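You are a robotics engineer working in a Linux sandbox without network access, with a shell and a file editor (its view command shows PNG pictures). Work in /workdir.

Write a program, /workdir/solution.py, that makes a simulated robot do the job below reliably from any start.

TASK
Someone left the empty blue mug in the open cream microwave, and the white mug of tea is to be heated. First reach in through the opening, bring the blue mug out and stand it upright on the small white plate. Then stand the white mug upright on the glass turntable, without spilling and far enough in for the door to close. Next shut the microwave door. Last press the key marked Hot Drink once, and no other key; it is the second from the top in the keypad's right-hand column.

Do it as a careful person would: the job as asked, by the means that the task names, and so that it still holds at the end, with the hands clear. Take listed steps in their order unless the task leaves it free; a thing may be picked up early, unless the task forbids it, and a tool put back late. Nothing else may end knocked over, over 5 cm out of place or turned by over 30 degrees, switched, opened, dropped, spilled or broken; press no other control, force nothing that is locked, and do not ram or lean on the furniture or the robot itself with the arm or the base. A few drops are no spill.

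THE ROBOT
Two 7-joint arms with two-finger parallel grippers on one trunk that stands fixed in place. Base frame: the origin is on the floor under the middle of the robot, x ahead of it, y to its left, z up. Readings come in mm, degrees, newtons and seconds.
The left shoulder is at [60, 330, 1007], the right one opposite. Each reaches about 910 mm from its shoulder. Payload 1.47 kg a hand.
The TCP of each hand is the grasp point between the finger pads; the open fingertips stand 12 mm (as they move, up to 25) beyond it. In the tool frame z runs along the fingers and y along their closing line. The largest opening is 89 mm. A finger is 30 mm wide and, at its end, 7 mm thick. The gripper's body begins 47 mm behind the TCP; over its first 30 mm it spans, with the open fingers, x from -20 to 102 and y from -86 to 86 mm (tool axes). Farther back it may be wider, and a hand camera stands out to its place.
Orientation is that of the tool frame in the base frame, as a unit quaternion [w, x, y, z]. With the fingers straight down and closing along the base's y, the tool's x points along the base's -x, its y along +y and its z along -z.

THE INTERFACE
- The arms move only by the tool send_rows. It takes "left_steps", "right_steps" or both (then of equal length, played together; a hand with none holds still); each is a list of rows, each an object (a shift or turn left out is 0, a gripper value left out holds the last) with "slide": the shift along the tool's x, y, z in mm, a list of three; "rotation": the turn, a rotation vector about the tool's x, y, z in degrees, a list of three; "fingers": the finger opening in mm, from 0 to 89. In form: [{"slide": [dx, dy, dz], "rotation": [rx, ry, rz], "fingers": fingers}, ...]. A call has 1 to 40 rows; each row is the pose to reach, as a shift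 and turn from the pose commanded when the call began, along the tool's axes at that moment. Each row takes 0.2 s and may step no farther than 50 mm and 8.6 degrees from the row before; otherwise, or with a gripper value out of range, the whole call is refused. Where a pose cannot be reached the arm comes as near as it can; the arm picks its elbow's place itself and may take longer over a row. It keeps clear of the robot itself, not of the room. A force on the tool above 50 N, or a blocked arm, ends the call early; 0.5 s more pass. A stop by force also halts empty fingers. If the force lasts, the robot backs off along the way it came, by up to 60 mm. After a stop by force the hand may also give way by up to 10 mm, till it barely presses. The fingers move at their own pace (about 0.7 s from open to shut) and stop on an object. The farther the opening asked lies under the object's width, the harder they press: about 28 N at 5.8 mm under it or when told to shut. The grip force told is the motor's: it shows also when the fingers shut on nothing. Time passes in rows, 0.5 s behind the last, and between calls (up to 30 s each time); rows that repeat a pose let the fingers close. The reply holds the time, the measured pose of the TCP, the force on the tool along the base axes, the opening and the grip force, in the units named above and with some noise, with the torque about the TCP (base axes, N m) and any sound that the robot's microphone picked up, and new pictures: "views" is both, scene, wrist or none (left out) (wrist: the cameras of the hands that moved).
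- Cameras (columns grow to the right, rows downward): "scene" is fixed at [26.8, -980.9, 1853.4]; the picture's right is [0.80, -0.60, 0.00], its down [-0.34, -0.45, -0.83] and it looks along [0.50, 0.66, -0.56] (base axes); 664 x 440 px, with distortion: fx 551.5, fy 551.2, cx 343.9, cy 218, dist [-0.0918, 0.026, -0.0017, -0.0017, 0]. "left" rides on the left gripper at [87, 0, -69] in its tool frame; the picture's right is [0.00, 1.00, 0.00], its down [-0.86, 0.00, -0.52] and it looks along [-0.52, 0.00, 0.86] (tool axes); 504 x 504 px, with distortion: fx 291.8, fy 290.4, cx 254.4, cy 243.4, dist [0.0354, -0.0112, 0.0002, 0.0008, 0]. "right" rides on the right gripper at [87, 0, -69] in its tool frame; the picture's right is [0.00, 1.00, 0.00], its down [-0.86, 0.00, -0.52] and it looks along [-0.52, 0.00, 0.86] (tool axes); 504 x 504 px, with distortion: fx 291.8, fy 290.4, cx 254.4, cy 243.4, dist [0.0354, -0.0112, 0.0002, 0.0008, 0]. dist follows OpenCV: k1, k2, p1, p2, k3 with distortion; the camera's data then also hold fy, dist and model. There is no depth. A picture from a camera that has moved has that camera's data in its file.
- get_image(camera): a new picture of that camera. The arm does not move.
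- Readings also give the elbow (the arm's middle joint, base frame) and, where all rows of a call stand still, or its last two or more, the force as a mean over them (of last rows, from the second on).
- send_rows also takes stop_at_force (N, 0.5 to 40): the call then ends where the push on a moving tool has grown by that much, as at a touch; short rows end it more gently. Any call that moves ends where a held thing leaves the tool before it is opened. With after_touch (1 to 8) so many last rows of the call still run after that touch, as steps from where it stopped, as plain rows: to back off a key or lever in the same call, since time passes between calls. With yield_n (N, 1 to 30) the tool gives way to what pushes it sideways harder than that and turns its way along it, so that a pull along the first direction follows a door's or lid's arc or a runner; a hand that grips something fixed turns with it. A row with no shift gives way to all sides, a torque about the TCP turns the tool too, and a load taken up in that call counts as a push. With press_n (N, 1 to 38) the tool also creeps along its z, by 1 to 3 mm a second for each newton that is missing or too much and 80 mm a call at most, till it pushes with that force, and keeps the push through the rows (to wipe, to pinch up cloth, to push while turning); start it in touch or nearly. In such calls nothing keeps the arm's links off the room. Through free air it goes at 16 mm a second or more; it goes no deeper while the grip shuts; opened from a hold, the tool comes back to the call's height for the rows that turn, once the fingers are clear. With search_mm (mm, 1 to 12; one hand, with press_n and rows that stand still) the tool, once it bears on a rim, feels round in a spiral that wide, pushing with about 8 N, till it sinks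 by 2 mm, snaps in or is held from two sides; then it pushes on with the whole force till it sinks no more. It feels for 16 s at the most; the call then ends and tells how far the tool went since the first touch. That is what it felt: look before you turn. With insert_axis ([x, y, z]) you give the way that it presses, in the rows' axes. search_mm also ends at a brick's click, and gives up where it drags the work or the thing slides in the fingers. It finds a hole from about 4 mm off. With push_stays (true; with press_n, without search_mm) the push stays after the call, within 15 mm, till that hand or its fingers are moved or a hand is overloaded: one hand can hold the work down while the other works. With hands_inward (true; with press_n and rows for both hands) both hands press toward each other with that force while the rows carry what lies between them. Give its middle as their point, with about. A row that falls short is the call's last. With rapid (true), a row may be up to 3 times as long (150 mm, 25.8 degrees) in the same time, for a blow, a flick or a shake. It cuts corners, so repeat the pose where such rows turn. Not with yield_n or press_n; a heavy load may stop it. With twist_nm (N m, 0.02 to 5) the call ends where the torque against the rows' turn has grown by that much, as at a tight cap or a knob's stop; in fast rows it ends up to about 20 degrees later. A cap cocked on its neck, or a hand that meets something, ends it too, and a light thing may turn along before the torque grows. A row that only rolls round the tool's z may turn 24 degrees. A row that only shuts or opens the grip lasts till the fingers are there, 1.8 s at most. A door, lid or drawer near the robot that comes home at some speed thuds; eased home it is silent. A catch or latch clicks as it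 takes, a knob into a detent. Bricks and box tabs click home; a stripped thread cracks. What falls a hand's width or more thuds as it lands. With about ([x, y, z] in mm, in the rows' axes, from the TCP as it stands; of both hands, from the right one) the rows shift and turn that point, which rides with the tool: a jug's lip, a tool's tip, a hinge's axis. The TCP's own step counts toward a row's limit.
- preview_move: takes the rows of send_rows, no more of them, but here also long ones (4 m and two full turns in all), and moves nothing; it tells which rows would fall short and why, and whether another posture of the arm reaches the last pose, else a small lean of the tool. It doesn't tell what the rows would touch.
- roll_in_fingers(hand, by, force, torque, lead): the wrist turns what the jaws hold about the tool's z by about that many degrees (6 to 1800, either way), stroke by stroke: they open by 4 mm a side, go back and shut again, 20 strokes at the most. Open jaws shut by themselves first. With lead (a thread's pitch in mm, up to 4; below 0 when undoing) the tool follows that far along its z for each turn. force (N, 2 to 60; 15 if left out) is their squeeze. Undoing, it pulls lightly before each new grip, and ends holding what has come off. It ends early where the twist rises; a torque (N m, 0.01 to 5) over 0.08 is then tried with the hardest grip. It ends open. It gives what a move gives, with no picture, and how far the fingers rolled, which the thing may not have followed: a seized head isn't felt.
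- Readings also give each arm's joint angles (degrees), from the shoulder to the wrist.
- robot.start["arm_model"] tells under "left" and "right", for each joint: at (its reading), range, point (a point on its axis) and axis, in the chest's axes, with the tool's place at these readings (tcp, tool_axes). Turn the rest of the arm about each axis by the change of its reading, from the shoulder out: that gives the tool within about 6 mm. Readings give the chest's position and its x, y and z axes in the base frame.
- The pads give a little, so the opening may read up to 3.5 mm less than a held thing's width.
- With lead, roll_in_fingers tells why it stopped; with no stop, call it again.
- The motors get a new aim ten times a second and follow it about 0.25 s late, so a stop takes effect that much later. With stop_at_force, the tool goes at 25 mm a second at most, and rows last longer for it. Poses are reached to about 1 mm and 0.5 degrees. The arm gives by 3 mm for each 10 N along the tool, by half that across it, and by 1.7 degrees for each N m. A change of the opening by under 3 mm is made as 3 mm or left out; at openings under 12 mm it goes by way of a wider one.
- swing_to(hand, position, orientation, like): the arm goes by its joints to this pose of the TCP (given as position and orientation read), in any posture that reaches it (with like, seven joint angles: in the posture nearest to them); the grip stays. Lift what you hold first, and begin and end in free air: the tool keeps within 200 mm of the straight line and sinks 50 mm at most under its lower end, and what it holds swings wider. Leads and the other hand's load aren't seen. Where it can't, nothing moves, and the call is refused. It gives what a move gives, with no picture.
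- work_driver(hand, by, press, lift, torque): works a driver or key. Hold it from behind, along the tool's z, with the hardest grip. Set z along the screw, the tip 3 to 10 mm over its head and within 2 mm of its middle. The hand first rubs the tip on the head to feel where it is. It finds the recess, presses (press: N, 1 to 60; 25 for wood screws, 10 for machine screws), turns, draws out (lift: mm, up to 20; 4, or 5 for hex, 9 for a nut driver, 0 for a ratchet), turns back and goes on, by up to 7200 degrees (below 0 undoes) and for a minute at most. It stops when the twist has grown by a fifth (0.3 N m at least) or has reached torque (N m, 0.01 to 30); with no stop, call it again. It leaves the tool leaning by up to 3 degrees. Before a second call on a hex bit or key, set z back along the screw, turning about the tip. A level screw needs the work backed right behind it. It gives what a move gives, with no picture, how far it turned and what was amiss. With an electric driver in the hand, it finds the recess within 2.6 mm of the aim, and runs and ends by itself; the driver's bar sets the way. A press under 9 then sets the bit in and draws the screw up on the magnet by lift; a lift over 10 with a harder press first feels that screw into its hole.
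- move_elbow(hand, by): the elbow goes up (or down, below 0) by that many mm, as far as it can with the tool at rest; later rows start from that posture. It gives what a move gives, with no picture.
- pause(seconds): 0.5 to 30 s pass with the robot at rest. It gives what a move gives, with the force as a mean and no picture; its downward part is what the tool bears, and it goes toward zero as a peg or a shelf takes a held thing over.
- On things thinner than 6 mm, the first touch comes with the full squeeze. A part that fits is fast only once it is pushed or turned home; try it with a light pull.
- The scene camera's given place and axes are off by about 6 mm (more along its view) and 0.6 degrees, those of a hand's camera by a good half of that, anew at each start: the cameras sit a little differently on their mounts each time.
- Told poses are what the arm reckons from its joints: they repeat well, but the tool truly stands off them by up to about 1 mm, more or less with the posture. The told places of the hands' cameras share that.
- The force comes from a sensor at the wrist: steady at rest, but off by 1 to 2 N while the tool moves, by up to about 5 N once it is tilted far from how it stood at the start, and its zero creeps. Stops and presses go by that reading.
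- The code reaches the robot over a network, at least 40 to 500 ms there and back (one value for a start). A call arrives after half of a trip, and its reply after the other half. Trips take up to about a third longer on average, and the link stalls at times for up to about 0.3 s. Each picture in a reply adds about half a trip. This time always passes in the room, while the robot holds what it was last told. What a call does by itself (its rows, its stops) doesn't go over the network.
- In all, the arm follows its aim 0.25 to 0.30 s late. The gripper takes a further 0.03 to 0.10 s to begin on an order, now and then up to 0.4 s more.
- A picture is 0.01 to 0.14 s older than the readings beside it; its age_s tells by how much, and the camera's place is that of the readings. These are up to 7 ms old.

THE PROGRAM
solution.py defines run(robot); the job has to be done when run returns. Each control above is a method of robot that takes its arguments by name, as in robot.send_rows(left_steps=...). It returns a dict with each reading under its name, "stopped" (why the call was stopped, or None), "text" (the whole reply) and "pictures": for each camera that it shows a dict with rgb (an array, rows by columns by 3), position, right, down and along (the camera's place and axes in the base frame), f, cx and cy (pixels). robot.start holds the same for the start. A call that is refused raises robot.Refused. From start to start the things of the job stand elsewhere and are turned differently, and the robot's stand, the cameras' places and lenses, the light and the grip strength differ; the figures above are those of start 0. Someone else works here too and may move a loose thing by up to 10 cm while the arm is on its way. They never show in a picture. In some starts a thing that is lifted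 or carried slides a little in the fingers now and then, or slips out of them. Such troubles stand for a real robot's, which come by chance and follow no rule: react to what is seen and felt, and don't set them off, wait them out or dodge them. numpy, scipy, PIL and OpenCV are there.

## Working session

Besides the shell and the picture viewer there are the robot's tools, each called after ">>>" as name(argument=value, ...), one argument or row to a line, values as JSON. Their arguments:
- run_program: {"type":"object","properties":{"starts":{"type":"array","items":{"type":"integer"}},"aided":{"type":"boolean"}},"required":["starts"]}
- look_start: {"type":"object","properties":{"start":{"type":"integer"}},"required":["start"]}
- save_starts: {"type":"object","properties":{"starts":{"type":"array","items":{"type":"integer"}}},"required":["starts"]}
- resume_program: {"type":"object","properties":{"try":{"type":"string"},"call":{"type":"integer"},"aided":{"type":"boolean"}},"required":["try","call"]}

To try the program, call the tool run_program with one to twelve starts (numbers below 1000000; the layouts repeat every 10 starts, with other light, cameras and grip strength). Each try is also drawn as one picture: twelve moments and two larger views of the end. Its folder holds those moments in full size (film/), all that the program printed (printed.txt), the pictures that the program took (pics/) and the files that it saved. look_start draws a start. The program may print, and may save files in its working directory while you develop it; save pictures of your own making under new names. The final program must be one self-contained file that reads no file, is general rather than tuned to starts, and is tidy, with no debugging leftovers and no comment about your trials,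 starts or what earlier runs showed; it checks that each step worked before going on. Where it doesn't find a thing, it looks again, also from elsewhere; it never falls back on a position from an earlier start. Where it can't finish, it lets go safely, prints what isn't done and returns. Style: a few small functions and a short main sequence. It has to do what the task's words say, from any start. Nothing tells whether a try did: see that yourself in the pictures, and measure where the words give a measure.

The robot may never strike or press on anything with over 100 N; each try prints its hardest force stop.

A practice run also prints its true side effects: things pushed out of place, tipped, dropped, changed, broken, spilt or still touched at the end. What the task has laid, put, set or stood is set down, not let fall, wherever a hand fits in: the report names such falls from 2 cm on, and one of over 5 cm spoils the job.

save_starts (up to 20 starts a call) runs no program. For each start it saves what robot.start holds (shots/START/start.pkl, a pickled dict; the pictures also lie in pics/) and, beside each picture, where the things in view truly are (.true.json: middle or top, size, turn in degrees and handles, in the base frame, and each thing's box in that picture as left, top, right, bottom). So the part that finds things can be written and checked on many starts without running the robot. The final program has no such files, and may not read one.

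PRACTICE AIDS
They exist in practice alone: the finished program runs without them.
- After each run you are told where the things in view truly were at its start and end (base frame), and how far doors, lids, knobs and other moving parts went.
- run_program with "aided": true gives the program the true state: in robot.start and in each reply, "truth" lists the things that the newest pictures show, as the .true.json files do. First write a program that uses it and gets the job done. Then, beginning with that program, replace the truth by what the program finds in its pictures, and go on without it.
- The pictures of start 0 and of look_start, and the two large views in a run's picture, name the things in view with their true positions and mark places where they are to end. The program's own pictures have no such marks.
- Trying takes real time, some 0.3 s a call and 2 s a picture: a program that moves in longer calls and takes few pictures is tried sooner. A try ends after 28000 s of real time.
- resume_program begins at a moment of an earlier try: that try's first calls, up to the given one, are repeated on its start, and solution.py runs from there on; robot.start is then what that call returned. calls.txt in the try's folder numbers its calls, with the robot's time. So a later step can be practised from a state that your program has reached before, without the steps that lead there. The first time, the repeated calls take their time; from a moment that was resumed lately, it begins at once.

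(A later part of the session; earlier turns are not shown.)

```bash
cd /workdir; head -45 runs/004_start4/printed.txt | grep -v '^right_\|^chest\|^left_' | cut -c1-560
```

```text
right t 3.5 pos [ 329.9 -400.  1250.2] err [-0.1  0.   0.2] q [-14.7, -43.8, 0.2, 111.6, -0.1, 92.2, 0.6] F [0.3, 0.7, 0.7] M [-0.08, 0.08, -0.03] w 88.8 0.2 None 
left t 7.2 pos [ 399.4  250.2 1250.1] err [-0.6  0.2  0.1] q [9.9, -52.5, 2.6, 131.2, 0.6, 56.2, 2.0] F [-0.2, 0.0, 0.2] M [0.0, 0.01, 0.01] w 88.8 0.1 None 
left t 9.6 pos [ 483.6  270.8 1079.5] err [-0.4 -0.2 -0.5] q [-3.3, -32.7, 12.7, 171.8, 1.3, -34.3, 6.1] F [-0.1, -0.6, -0.2] M [0.0, -0.03, 0.08] w 88.8 0.1 None 
   MUGS [([763.0, 294.0, 996.0], -160.0, 0, [948.0, 1043.0]), ([543.0, -115.0, 917.0], 148.0, 0, [870.0, 965.0])]
{'stopped': None, 'text': 'left hand would fall short: row 2 (row 2: the arm is stretched; short by 207.0 mm and 0.0 degrees; no clear posture reaches the last pose from here)', 'left hand would fall short': 'row 2 (row 2: the arm is stretched; short by 207.0 mm and 0.0 degrees; no clear posture reaches the last pose from here)', 'truth': [{'name': 'mug', 'centre': [763.0, 294.0, 996.0], 'size': [116.0, 78.0, 95.0], 'yaw': -160.0, 'tilt': 0, 'foot_top_z': [948.0, 1043.0], 'handles': [[713.0, 275.0, 1004.0]]}, {'name': 'side plate', 'centre': [756.0, -203
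{'stopped': None, 'text': 'every row is in reach', 'every row is in reach': '', 'truth': [{'name': 'mug', 'centre': [763.0, 294.0, 996.0], 'size': [116.0, 78.0, 95.0], 'yaw': -160.0, 'tilt': 0, 'foot_top_z': [948.0, 1043.0], 'handles': [[713.0, 275.0, 1004.0]]}, {'name': 'side plate', 'centre': [756.0, -203.0, 880.0], 'size': [200.0, 197.0, 20.0], 'yaw': -8.0, 'tilt': 0, 'foot_top_z': [870.0, 890.0]}, {'name': 'mug', 'centre': [543.0, -115.0, 917.0], 'size': [116.0, 78.0, 95.0], 'yaw': 148.0, 'tilt': 0, 'foot_top_z': [870.0, 965.0], 'handles': [[497.0, -
left t 11.8 pos [ 659.1  256.2 1007.8] err [ 0.4  0.2 -0.2] q [-9.2, 31.8, 43.2, 119.8, 56.0, -69.2, -42.6] F [-0.1, -0.1, -0.3] M [-0.01, -0.05, 0.01] w 50.0 0.0 None 
   MUGS [([763.0, 294.0, 996.0], -160.0, 0, [948.0, 1043.0]), ([543.0, -115.0, 917.0], 148.0, 0, [870.0, 965.0])]
left t 13.7 pos [ 715.6  277.6 1007.9] err [-0.4  0.7 -0.1] q [-7.8, 37.6, 38.4, 108.0, 53.7, -64.2, -47.6] F [-0.4, 0.2, -0.3] M [-0.01, -0.06, -0.04] w 50.0 0.0 None 
left t 15.3 pos [ 715.9  277.8 1008.8] err [0.3 0.2 0.9] q [-7.8, 37.5, 38.4, 108.0, 53.7, -64.1, -47.7] F [-0.4, 0.2, -0.1] M [-0.01, -0.01, 0.01] w 13.6 27.5 None 
   MUGS [([763.0, 294.0, 996.0], -161.0, 0, [948.0, 1043.0]), ([543.0, -115.0, 917.0], 148.0, 0, [870.0, 965.0])]
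left t 17.4 pos [ 715.9  276.8 1022.5] err [-0.1 -0.1 -0.5] q [-7.7, 35.7, 38.7, 107.2, 56.1, -62.7, -49.8] F [-0.2, 0.2, -3.3] M [-0.07, 0.11, -0.02] w 13.6 27.5 None 
   MUGS [([763.0, 293.0, 1009.0], -161.0, 0, [962.0, 1057.0]), ([543.0, -115.0, 917.0], 148.0, 0, [870.0, 965.0])]
left t 21.6 pos [ 513.9  241.5 1022.2] err [-0.1  0.5 -0.8] q [-25.5, -9.9, 51.0, 165.1, 27.7, -52.7, -2.9] F [-0.2, -0.1, -3.0] M [-0.01, 0.16, 0.02] w 13.6 27.8 None 
   MUGS [([564.0, 241.0, 1009.0], 179.0, 0, [962.0, 1057.0]), ([543.0, -115.0, 917.0], 148.0, 0, [870.0, 965.0])]
left t 25.2 pos [504.4 370.4 945.2] err [ 0.4 -0.6  0.2] q [-38.2, 16.5, 34.0, 167.9, 2.1, -77.1, -9.1] F [-0.2, 0.1, -2.7] M [-0.04, 0.2, 0.0] w 13.6 28.5 None 
   MUGS [([554.0, 374.0, 933.0], -176.0, 0, [885.0, 981.0]), ([543.0, -115.0, 917.0], 148.0, 0, [870.0, 965.0])]
left t 27.7 pos [503.9 371.  930. ] err [-0.1  0.  10. ] q [-36.8, 22.5, 32.5, 166.6, 1.7, -81.5, -11.9] F [-0.5, -0.1, 0.2] M [0.03, 0.05, 0.02] w 13.6 27.9 stopped in row 8 (left hand): the force on the tool changed by as much as was asked; the commanded pose now lies on the row's line, as far along as the tool got 
   MUGS [([554.0, 374.0, 918.0], -176.0, 0, [870.0, 966.0]), ([543.0, -115.0, 917.0], 148.0, 0, [870.0, 965.0])]
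time: 27.7
left joints allow a turn about the tool's z of: [180.0, -290.0]
stopped in row 8 (left hand): the force on the tool changed by as much as was asked; the commanded pose now lies on the row's line, as far along as the tool got
left t 29.3 pos [504.2 371.  930. ] err [0.3 0.  0. ] q [-36.9, 21.7, 32.6, 166.8, 1.9, -80.5, -11.7] F [-0.5, 0.1, -0.1] M [-0.02, -0.04, -0.01] w 50.4 0.0 None 
   MUGS [([554.0, 374.0, 917.0], -176.0, 0, [870.0, 965.0]), ([543.0, -115.0, 917.0], 148.0, 0, [870.0, 965.0])]
left t 31.1 pos [ 463.6  361.5 1060.2] err [-0.4  0.5  0.2] q [-23.9, -36.6, -4.8, 165.2, -68.4, -25.7, 50.9] F [-0.3, 0.1, -0.5] M [-0.02, -0.08, 0.0] w 50.4 0.0 None 
left t 34.2 pos [ 447.5  -56.7 1030.1] err [-1.4 -0.5  0.1] q [-46.8, -44.0, 85.1, 150.0, -11.1, -41.7, 52.1] F [-0.1, 0.1, -0.1] M [-0.03, -0.02, 0.01] w 50.4 0.0 None 
   MUGS [([554.0, 374.0, 917.0], -176.0, 0, [870.0, 965.0]), ([543.0, -115.0, 917.0], 148.0, 0, [870.0, 965.0])]
```

```bash
cd /workdir; cat > vis.py <<'E'
import cv2, numpy as np
from scipy.spatial.transform import Rotation
def unit(v): return v/(np.linalg.norm(v,axis=-1,keepdims=True)+1e-9)
class View:
    def __init__(self, picture, shift=(0,0,0)):
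        self.axes=np.array([picture[k] for k in('right','down','along')])
        self.eye=picture['position']+np.array(shift)@self.axes
        self.lens=np.array([[picture['f'],0,picture['cx']],[0,picture.get('fy',picture['f']),picture['cy']],[0,0,1]])
        self.rgb=cv2.undistort(np.ascontiguousarray(picture['rgb']),self.lens,np.array(picture.get('dist',np.zeros(5)),float))
        smooth=cv2.GaussianBlur(self.rgb.astype(np.float32),(0,0),1.0)
        slope=cv2.Sobel(smooth,-1,1,0)+1j*cv2.Sobel(smooth,-1,0,1)
        slope=np.take_along_axis(slope,abs(slope).argmax(2)[...,None],2)[...,0]
        edge=cv2.Canny(np.int16(8*slope.real),np.int16(8*slope.imag),80,160,L2gradient=True)>0
        a=2*np.angle(slope)
        self.edges=np.float32(np.dstack([np.cos(a),np.sin(a)])*edge[...,None])
    def project(self,P):
        p=(P-self.eye)@(self.lens@self.axes).T
        return (p[...,0]+1j*p[...,1])/np.maximum(p[...,2],1e-3)
    def support(self,S,blur):
        field=cv2.GaussianBlur(self.edges,(0,0),blur)*blur*2.5
        e=self.project(S); mid=e.mean(-1); d=e[...,1]-e[...,0]; d=d*d/(abs(d)**2+1e-9)
        f=cv2.remap(field,np.float32(mid.real),np.float32(mid.imag),cv2.INTER_LINEAR)
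        return np.clip(-(f[...,0]*d.real+f[...,1]*d.imag),-1,1)
def strokes(corners,step):
    c=np.array(corners,float)
    pts=np.vstack([np.linspace(a,b,max(1,round(np.linalg.norm(b-a)/step)),endpoint=False) for a,b in zip(c,c[1:])]+[c[-1:]])
    return np.stack([pts[:-1],pts[1:]],1)
def draw(v,S,s=1,im=None,col=(0,0,255)):
    if im is None: im=cv2.resize(v.rgb[...,::-1],None,fx=s,fy=s,interpolation=cv2.INTER_CUBIC)
    for a,b in (v.project(S)+.5+.5j)*s-.5-.5j:
        if np.isfinite(a+b) and abs(a)<1e4 and abs(b)<1e4:
            a,b=a+.2*(b-a),b+.2*(a-b)
            cv2.line(im,(int(a.real*16),int(a.imag*16)),(int(b.real*16),int(b.imag*16)),col,1,cv2.LINE_AA,4)
    return im
def fit(outline,views,guess,spread,tries=1500):
    rng=np.random.default_rng(0); spread=np.array(spread,float)
    poses=guess+spread*rng.uniform(-1,1,(tries,len(spread)))
    scatter=spread/tries**(1/np.count_nonzero(spread))*1.5
    for blur in (4,4,3,3,2,2,1.5,1.5,1.2,1.2,1.2):
        score=np.concatenate([np.mean([v.support(outline(part,v.eye),blur).mean(1) for v in views],0) for part in np.array_split(poses,len(poses)//2000+1)])
        best=poses[np.argsort(-score)[:int(blur*10)]]
        poses=np.vstack([best,rng.normal(np.repeat(best,20,0),scatter)]); scatter=scatter*.7
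    return best[0],score.max()
E
cat > fing.py <<'E'
from dev import *; from vis import *
from scipy.optimize import minimize
V=[]
for i in range(20):
    s=pickle.load(open(f'shots/{i}/start.pkl','rb'))
    for h in('left','right'):
        p=dict(s['pictures'][h]); R=Rot.from_quat(s[h+'_orientation'],scalar_first=True).as_matrix()
        p['position']=(p['position']-s[h+'_position'])@R
        for k in('right','down','along'): p[k]=p[k]@R
        V.append(View(p))
print('given eye',np.mean([v.eye for v in V],0),np.std([v.eye for v in V],0))
def model(m):
    w,yi,yo,z=m
    one=np.vstack([strokes([(w-5,yi,z),(-w+5,yi,z)],2),strokes([(-w,yi,z-5),(-w,yi,z-32)],2),strokes([(w,yo,z-4),(w,yo,z-14)],2),strokes([(w-1,yi+1,z-1),(w-1,yo-1,z-1)],1.5)])
    return np.vstack([one,one*[1,-1,1]])
m=np.array([15,44.4,51.4,12.]); M=model(m)
F=[fit(lambda p,e:M+p[:,None,None],[v],np.zeros(3),[9,9,9],3000) for v in V]
for f in F: print(f[0],round(f[1],2),end=' | ')
print(np.median([f[0] for f in F],0))
ims=[]
for k in (0,1,2,3,16,11):
    im=cv2.resize((255*(V[k].rgb[...,::-1]/255.)**.5).astype(np.uint8),None,fx=2,fy=2,interpolation=cv2.INTER_CUBIC)
    ims.append(draw(V[k],M+F[k][0],2,im)[540:900,130:900])
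cv2.imwrite('viz/a.png',np.vstack([np.hstack(ims[j:j+2]) for j in(0,2,4)]))
E
time python3 fing.py
```

```text
given eye [ 86.8  -0.1 -69.5] [0.7 0.7 0.2]
[-0.9 -1.2  2.7] 0.82 | [ 2.8  3.1 -2.9] 0.78 | [-0.1  2.  -2.6] 0.75 | [-0.2  0.3 -0.8] 0.84 | [0.3 1.  0.3] 0.76 | [-3.2  5.3  4.9] 0.76 | [ 5.9 -1.4 -0.8] 0.75 | [-0.3 -1.9  1.1] 0.83 | [ 0.8  2.7 -0.3] 0.73 | [-1.6 -1.9  3.7] 0.79 | [-1.2 -1.5  4.2] 0.82 | [ 4.8  5.3 -3.6] 0.82 | [ 2.2  3.  -7.5] 0.83 | [ 2.8 -1.8  0.2] 0.77 | [ 3.5  4.1 -0.7] 0.82 | [ 0.5 -0.1 -1.2] 0.81 | [-2.  -0.5 -1.2] 0.76 | [ 0.7  1.4 -5.3] 0.81 | [ 1.2  0.3 -3.9] 0.78 | [-2.2 -2.2  0.3] 0.8 | [2.9 0.2 3.6] 0.82 | [ 5.7 -3.8 -6.1] 0.76 | [ 2.4 -0.1  2. ] 0.75 | [ 4.  -0.5 -5.4] 0.78 | [ 0.6 -1.9 -0.2] 0.8 | [ 3.9 -0.7 -7.8] 0.77 | [ 0.2 -3.9  0.7] 0.83 | [ 2.3 -1.1  0.3] 0.81 | [ 2.  -1.9 -4. ] 0.82 | [-0.7 -0.8 -1.7] 0.77 | [-0.  -3.  -3.7] 0.81 | [ 6.2  4.6 -2.1] 0.82 | [2.4 1.  1. ] 0.71 | [ 0.2 -3.8  3.1] 0.79 | [ 3.9  2.9 -0.5] 0.84 | [ 1.1 -0.2  0.5] 0.79 | [ 1.1 -0.7  0.2] 0.82 | [ 1.3  2.4 -4.9] 0.76 | [ 1.7 -0.8 -0. ] 0.77 | [ 3.2  0.1 -7. ] 0.81 | [ 1.1 -0.3 -0.6]
real	0m6.257s
user	0m6.018s
sys	0m0.385s
```

View /workdir/viz/a.png

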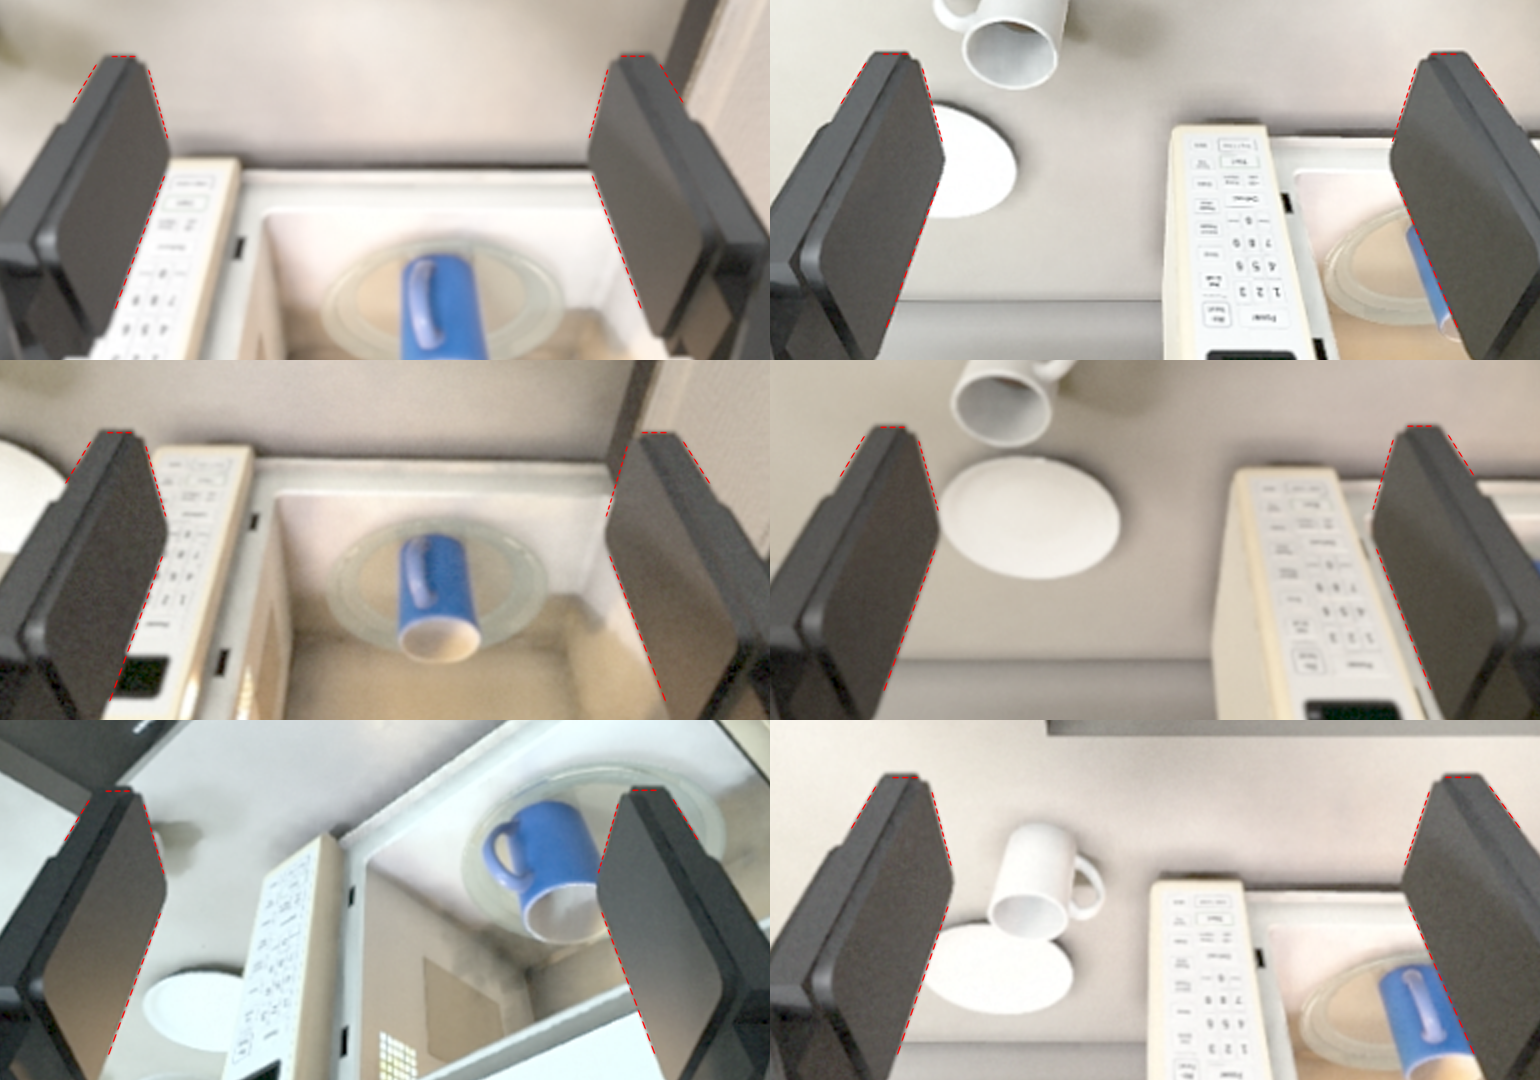

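```bash
cd /workdir; mkdir -p src; cat > src/1_geom.py <<'E'
"""Swap the mugs in the microwave, shut its door and press Hot Drink.

Things are found by fitting their outlines to the edges in the hand cameras'
pictures. Once the microwave is found, everything is reckoned in its frame:
origin on the floor under the hinge, x into the oven, y to the left (mm, degrees).
"""
from collections import namedtuple

import cv2
import numpy as np
from scipy.spatial.transform import Rotation, Slerp

COUNTER, TURNTABLE = 870, 948           # heights that a mug stands on
PLATE_WELL, PLATE_RIM, PLATE_RADIUS = 9, 20, 99
MUG_RADIUS, MUG_HEIGHT = 39, 95
OPEN, TIP = 89, 25                      # full opening; shut fingertips beyond the TCP
READY = np.array([0, -45, 0, 105, 0, 85, 0.])   # joints: hand high and drawn in

# Solids to keep off: x from, to; y from, to; z from, to; radius added all round.
FURNITURE = [
    (-200, 400, -600, 90, 0, COUNTER, 0),           # counter
    (-450, 400, -2000, -590, 0, COUNTER, 0),        # its deeper part
    (-170, 400, -2000, -930, 0, 1000, 0),           # groceries
    (380, 500, -2000, 90, 0, 2500, 0),              # wall
    (-90, 400, -800, 90, 1420, 2500, 0),            # wall cupboard
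    (-200, 400, 85, 800, 0, 2500, 0),               # tall cupboard
    (-20, 320, -500, -395, COUNTER, 1185, 0),       # microwave: keypad block
    (15, 320, -395, -365, COUNTER, 1185, 0),        # right wall
    (15, 320, -365, 0, COUNTER, 937, 0),            # floor
    (10, 320, -365, 0, 1150, 1185, 0),              # roof
    (-395, 320, -22, 22, 895, 1185, 0),             # left wall and open door
]
# Balls that cover the hand: x, y, z in the tool frame, radius.
HAND = np.array([(0, 45, -5, 20), (0, -45, -5, 20), (0, 60, -55, 28), (0, -60, -55, 28),
                 (2, 22, -88, 38), (2, -22, -88, 38), (92, 0, -76, 20), (0, 0, -140, 48),
                 (0, 0, -200, 45), (0, 0, -255, 52)], float)


class Trouble(Exception):
    """A step did not work."""


# ---------------------------------------------------------------- geometry

def xyz(*parts):
    return np.stack(np.broadcast_arrays(*parts), -1).astype(float)


def unit(vectors):
    return vectors / (np.linalg.norm(vectors, axis=-1, keepdims=True) + 1e-9)


def frame(position, yaw=0, pitch=0, roll=0):
    """4 x 4 pose, or an array of them."""
    position, angles = np.broadcast_arrays(position, xyz(yaw, pitch, roll))
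    pose = np.tile(np.eye(4), position.shape[:-1] + (1, 1))
    turn = Rotation.from_euler("ZYX", np.array(angles).reshape(-1, 3), degrees=True)
    pose[..., :3, :3] = turn.as_matrix().reshape(position.shape + (3,))
    pose[..., :3, 3] = position
    return pose


def pointing(target, yaw, pitch, distance=0):
    """Tool pose, camera uppermost, that points at the target from a distance."""
    return frame(target, yaw, pitch) @ frame(xyz(-distance, 0, 0), 180, -90)


def heading(vector):
    return np.degrees(np.arctan2(vector[..., 1], vector[..., 0]))


def placed(poses, points):
    """The same points under each of N poses."""
    flat = points.reshape(-1, 3) @ poses[:, :3, :3].swapaxes(1, 2) + poses[:, None, :3, 3]
    return flat.reshape((len(poses),) + points.shape)


def between(start, end, step, turn=6):
    """Evenly spaced poses after start, up to and including end."""
    turns = Rotation.from_matrix([start[:3, :3], end[:3, :3]])
    shift = end[:3, 3] - start[:3, 3]
    angle = np.degrees((turns[0].inv() * turns[1]).magnitude())
    count = int(max(np.linalg.norm(shift) / step, angle / turn)) + 1
    share = np.arange(1, count + 1) / count
    poses = frame(start[:3, 3] + share[:, None] * shift)
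    poses[:, :3, :3] = Slerp([0, 1], turns)(share).as_matrix()
    return poses


def clearance(centres, radii, solids):
    """Smallest gap between each set of balls and the solids."""
    solids = np.array(solids, float)
    centres = centres[..., None, :]
    out = np.maximum(solids[:, 0:6:2] - centres, centres - solids[:, 1:6:2]).clip(0)
    aside = (np.hypot(out[..., 0], out[..., 1]) - solids[:, 6]).clip(0)
    return (np.hypot(aside, out[..., 2]).min(-1) - radii).min(-1)

E
cat > src/3_arm.py <<'E'

# ---------------------------------------------------------------- one arm

class Arm:
    """One arm with its hand camera. `base` is the robot's pose in the working frame."""

    def __init__(self, robot, side):
        self.robot, self.side, self.reply = robot, side, robot.start
        self.base, self.camera_shift = np.eye(4), np.zeros(3)
        model = robot.start["arm_model"][side]
        self.zero, self.limits = np.array(model["at"]), np.array(model["range"]).T
        self.axes = unit(np.array(model["axis"]))
        self.points = np.add(model["point"], robot.start["chest position"])
        self.tool = self.pose()
        elbow, wrist = self.points[3], self.points[5]
        forearm = self.axes[4] * np.sign(self.axes[4] @ (elbow - wrist))
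        self.balls = np.array([elbow + d * self.axes[3] for d in (-45, 45)]
                              + [wrist + d * forearm for d in (90, 170, 260)])

    def read(self, name):
        return np.array(self.reply[f"{self.side}_{name}"])

    def pose(self):
        pose = frame(self.read("position"))
        pose[:3, :3] = Rotation.from_quat(np.roll(self.read("orientation"), -1)).as_matrix()
        return self.base @ pose

    def bearing(self, points):
        """Direction from the shoulder to the points."""
        return heading(points - placed(self.base[None], self.points[0])[0])

    def links(self, joints):
        """How each link has moved at N postures, and the N tool poses."""
        link, links = self.base, []
        for axis, point, angle in zip(self.axes, self.points, np.radians(joints - self.zero).T):
            step = np.tile(np.eye(4), (len(joints), 1, 1))
            step[:, :3, :3] = Rotation.from_rotvec(angle[:, None] * axis).as_matrix()
            step[:, :3, 3] = point - step[:, :3, :3] @ point
            link = link @ step
            links.append(link)
        return np.array(links), link @ self.tool

    def solve(self, poses, bend):
        """Elbow-up postures for N poses, the wrist bent up (-1) or down (1); NaN if none."""
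        joints = np.tile([0, 10 - 15 * bend, 0, 110, 0, 55. * bend, 0], (len(poses), 1))
        azimuth = self.bearing(poses[:, :3, 3] - 200 * poses[:, :3, 2])
        joints[:, 0] = (azimuth - heading(self.base[:, 0])) * self.axes[0, 2]
        for _ in range(25):
            links, tool = self.links(joints)
            axes = np.einsum("jnab,jb->nja", links[..., :3, :3], self.axes)
            points = np.einsum("jnab,jb->nja", links[..., :3, :], np.c_[self.points, np.ones(7)])
            effect = np.dstack([np.cross(axes, tool[:, None, :3, 3] - points) / 300, axes])
            effect[:, 2] = 0
            turn = Rotation.from_matrix(poses[:, :3, :3] @ tool[:, :3, :3].swapaxes(1, 2))
            miss = np.hstack([(poses - tool)[:, :3, 3] / 300, turn.as_rotvec()])
            step = np.linalg.solve(effect @ effect.swapaxes(1, 2) + 1e-4 * np.eye(7),
                                   effect @ miss[..., None])[..., 0]
            step /= np.maximum(1, 2.5 * abs(step).max(1, keepdims=True))
            joints = (joints + np.degrees(step) + 178) % 360 - 178
        joints[abs(miss).max(1) > 0.003] = np.nan
        return joints

    def room(self, joints, solids):
        """Gap between the arm and the solids at N postures."""
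        links, tool = self.links(joints)
        wrist = self.points[5] + np.outer([-35, 35], self.axes[5])
        centres = np.hstack([placed(tool, HAND[:, :3]), placed(links[3], self.balls),
                             placed(links[4], wrist)])
        return clearance(centres, np.r_[HAND[:, 3], 65, 65, 55, 55, 75, 56, 56], solids)

    def strain(self, joints, solids):
        """How awkward each of N postures is; infinite if it can't be taken."""
        failed, joints = np.isnan(joints[:, 0]), np.nan_to_num(joints)
        gap = self.room(joints, solids)
        slack = np.minimum(joints - self.limits[0], self.limits[1] - joints).min(1)
        slack = np.minimum(slack, joints[:, 3] - 25)
        lacks = xyz((35 - gap) / 15, (30 - slack) / 12, (25 - abs(joints[:, 5])) / 20)
        strain = (lacks.clip(0) ** 2).sum(1) + ((joints[:, [4, 6]] / (90, 150)) ** 2).sum(1)
        return np.where(failed | (gap < 3) | (slack < 7), np.inf, strain)

    def hop(self, pose, joints):
        """Go to a nearby pose by the joints, which fixes the posture."""
        pose = np.linalg.inv(self.base) @ pose
        self.reply = self.robot.swing_to(
            hand=self.side, position=pose[:3, 3].tolist(), like=joints.tolist(),
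            orientation=np.roll(Rotation.from_matrix(pose[:3, :3]).as_quat(), 1).tolist())
        if self.reply["stopped"]:
            raise Trouble(self.reply["stopped"])

    def swing(self, goal, solids, pose=None):
        """Take the empty hand to a posture, drawing it in on the way if need be."""
        now = self.read("joint angles")
        here, there = np.r_[now[0], READY[1:]], np.r_[goal[0], READY[1:]]
        ways = [[now, goal], [now, (now + goal + here + there) / 4, goal], [now, here, goal],
                [now, there, goal], [now, here, there, goal]]
        gaps = [self.room(np.linspace(way[:-1], way[1:], 30).reshape(-1, 7), solids).min()
                for way in ways]
        way = ways[np.argmax(np.minimum(gaps, 30).round())]
        hops = np.vstack([np.linspace(a, b, int(abs(b - a)[:6].max() / 45) + 2)[1:]
                          for a, b in zip(way, way[1:])])
        poses = self.links(hops)[1]
        if pose is not None:
            poses[-1] = pose
        for step in zip(poses, hops):
            self.hop(*step)

    def follow(self, poses, **options):
        """Take the tool through the poses, a row each; tells why it stopped, if it did."""
        for first in range(0, len(poses), 40):
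            steps = np.linalg.inv(self.pose()) @ poses[first:first + 40]
            turns = Rotation.from_matrix(steps[:, :3, :3]).as_rotvec(degrees=True)
            rows = [{"slide": step[:3, 3].tolist(), "rotation": turn.tolist()}
                    for step, turn in zip(steps, turns)]
            self.reply = self.robot.send_rows(**{self.side + "_steps": rows}, **options)
            if self.reply["stopped"]:
                break
        return self.reply["stopped"]

    def line(self, pose, step=20, **options):
        return self.follow(between(self.pose(), pose, step), **options)

    def grip(self, opening):
        self.reply = self.robot.send_rows(**{self.side + "_steps": [{"fingers": opening}] * 3})
        return self.read("gripper_width")

    def look(self):
        picture = self.robot.get_image(camera=self.side)["pictures"][self.side]
        return View(picture, self.base, self.pose()[:3, :3] @ self.camera_shift)

E
cat > src/devlog.py <<'E'

import pickle, time
np.set_printoptions(precision=1, suppress=True, linewidth=200)
class Spy:
    def __init__(s, r):
        s._r=r; s.start=r.start; s.Refused=r.Refused; s.log=[]; s.last=r.start; s.f=open('trace.txt','w'); s.n=0
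    def note(s,*a): print(*a,file=s.f,flush=True)
    def __getattr__(s, name):
        fn=getattr(s._r,name)
        def call(**k):
            s.n+=1
            try: r=fn(**k)
            except Exception as e:
                s.note(s.n,name,'REFUSED',e); raise
            if name=='get_image':
                p=dict(r['pictures'][k['camera']]); p.update(cam=k['camera'],truth=r.get('truth'),n=s.n,read={a:b for a,b in s.last.items() if a not in('pictures','truth','text')})
                s.log.append(p); s.note(s.n,'PIC',len(s.log)-1,k['camera'],[(t['centre'],t['yaw'],t['tilt']) for t in r.get('truth') or [] if t['name'] in('mug','side plate')])
            elif name=='preview_move': s.note(s.n,name,r['text'][:200])
            else:
                s.last=r; h=k.get('hand') or ('left' if 'left_steps' in k else 'right')
                extra=[l for l in r['text'].split('\n') if not l.startswith(('left','right','chest','time'))]
                s.note(s.n,name[:5],h[0],r['time'],np.round(r[h+'_position']).astype(int),np.round(r[h+'_joint angles']).astype(int),'F',np.array(r[h+'_contact_force']),'w',r[h+'_gripper_width'],r[h+'_grasp_force'],' '.join(extra)[:130])
            return r
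        return call
_run=run
def run(robot):
    global SPY
    SPY=Spy(robot)
    try: _run(SPY)
    finally: pickle.dump(dict(start=robot.start,log=SPY.log),open('log.pkl','wb'))
E
cat > src/collect.py <<'E'
class View:
    def __init__(s,*a): pass
def run(robot):
    T={}
    for t in robot.start['truth']: T[t['name']+('B' if t['name']=='mug' and t['centre'][2]>960 else '')]=t
    piv=T['microwave door']['pivot']; yaw=45 if piv[0]<500 else 0
    inv=np.linalg.inv(frame([piv[0],piv[1],0],yaw))
    L,R=arms=[Arm(robot,s) for s in('left','right')]
    def foot(t):
        a=np.radians(t['yaw']); k=19*(t['name']=='mug')
        return (inv@np.r_[np.array(t['centre'][:2])-k*np.array([np.cos(a),np.sin(a)]),t['foot_top_z'][0],1])[:3]
    W,P=foot(T['mug']),foot(T['side plate'])
    S=FURNITURE+[(W[0],W[0],W[1],W[1],870,965,60)]
    for a in (R,L):
        a.base=inv; p=a.pose(); p[2,3]=1290; a.line(p,40); a.swing(READY,S); a.look()
    def go(arms,f):
        o=[(a,f(a),a.solve(f(a)[None],b)) for a in arms for b in(-1,1)]
        c=[a.strain(q,S)[0] for a,p,q in o]; a,p,q=o[np.argmin(c)]
        SPY.note('go',np.array(c),q[0])
        if not np.isfinite(min(c)): return
        a.swing(q[0],S,p); a.look()
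    go([L],lambda a:pointing([0,-250,1060],a.bearing(np.array([0,-250,0])),30,300))
    go([L],lambda a:pointing([20,-260,1060],-8,10,220))
    go([L],lambda a:pointing([97,-200,1010],0,12,220))
    go([L],lambda a:pointing([31,-224,1005],20,10,65))
    go([L],lambda a:pointing([-20,-468,1075],0,15,80))
    A=L if yaw else R
    L.swing(READY,S)
    if not yaw: go([R],lambda a:pointing([-20,-468,1075],0,15,80))
    for X,pitch,d in ((np.array([0,-650,900]),50,420),(W+[0,0,60],60,190),(W+[0,0,60],30,150),(P,45,230)):
        go([A],lambda a:pointing(X,a.bearing(X),pitch,d))
E
cat src/1_geom.py src/3_arm.py src/collect.py src/devlog.py > solution.py
cat src/1_geom.py src/3_arm.py > t.py; cat >> t.py <<'E'
import pickle,time
np.set_printoptions(precision=1, suppress=True, linewidth=200)
class R: start=pickle.load(open('shots/4/start.pkl','rb'))
print(pointing([0,0,0],0,0))
for s in('left','right'):
    a=Arm(R,s); print(a.links(READY[None])[1][0,:3,3])
    for b in(-1,1):
        print(a.solve(np.array([pointing([400,250,1250],-10,45),pointing([716,277,1008],20,15),pointing([501,-88,930],-32,15),pointing([600,-200,940],100,80)]),b))
t=time.time();a.solve(np.tile(pointing([400,250,1250],-10,45),(2000,1,1)),1);print(time.time()-t)
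E
python3 t.py
```

```text
[[-0. -0.  1.  0.]
 [ 0. -1. -0.  0.]
 [ 1.  0.  0.  0.]
 [ 0.  0.  0.  1.]]
[ 351.8  330.2 1331.1]
[[ 15.4 -52.2   0.  130.9  -4.6  56.5   6.4]
 [ 22.6  30.6   0.  111.4  58.4 -50.1 -32.9]
 [ 52.9  31.1   0.  133.6  23.3 -60.8  -6.2]
 [  nan   nan   nan   nan   nan   nan   nan]]
[[  15.4  -52.2    0.   130.9   -4.6   56.5    6.4]
 [  10.7   13.6    0.   115.2 -122.7   35.9  137.2]
 [  52.9   31.1    0.   133.6   23.3  -60.8   -6.2]
 [   nan    nan    nan    nan    nan    nan    nan]]
[ 351.8 -329.6 1331.1]
[[  nan   nan   nan   nan   nan   nan   nan]
 [  nan   nan   nan   nan   nan   nan   nan]
 [ 59.1  42.7   0.  106.8  98.7 -77.7 -31.3]
 [  nan   nan   nan   nan   nan   nan   nan]]
[[  nan   nan   nan   nan   nan   nan   nan]
 [ 44.8  69.    0.   33.1 -80.4  24.3  86.3]
 [ 54.7  14.4   0.  128.5 -83.4  76.1 141.7]
 [  9.7  17.6   0.   99.4  11.2  63.5 -95.3]]
0.23596835136413574
```

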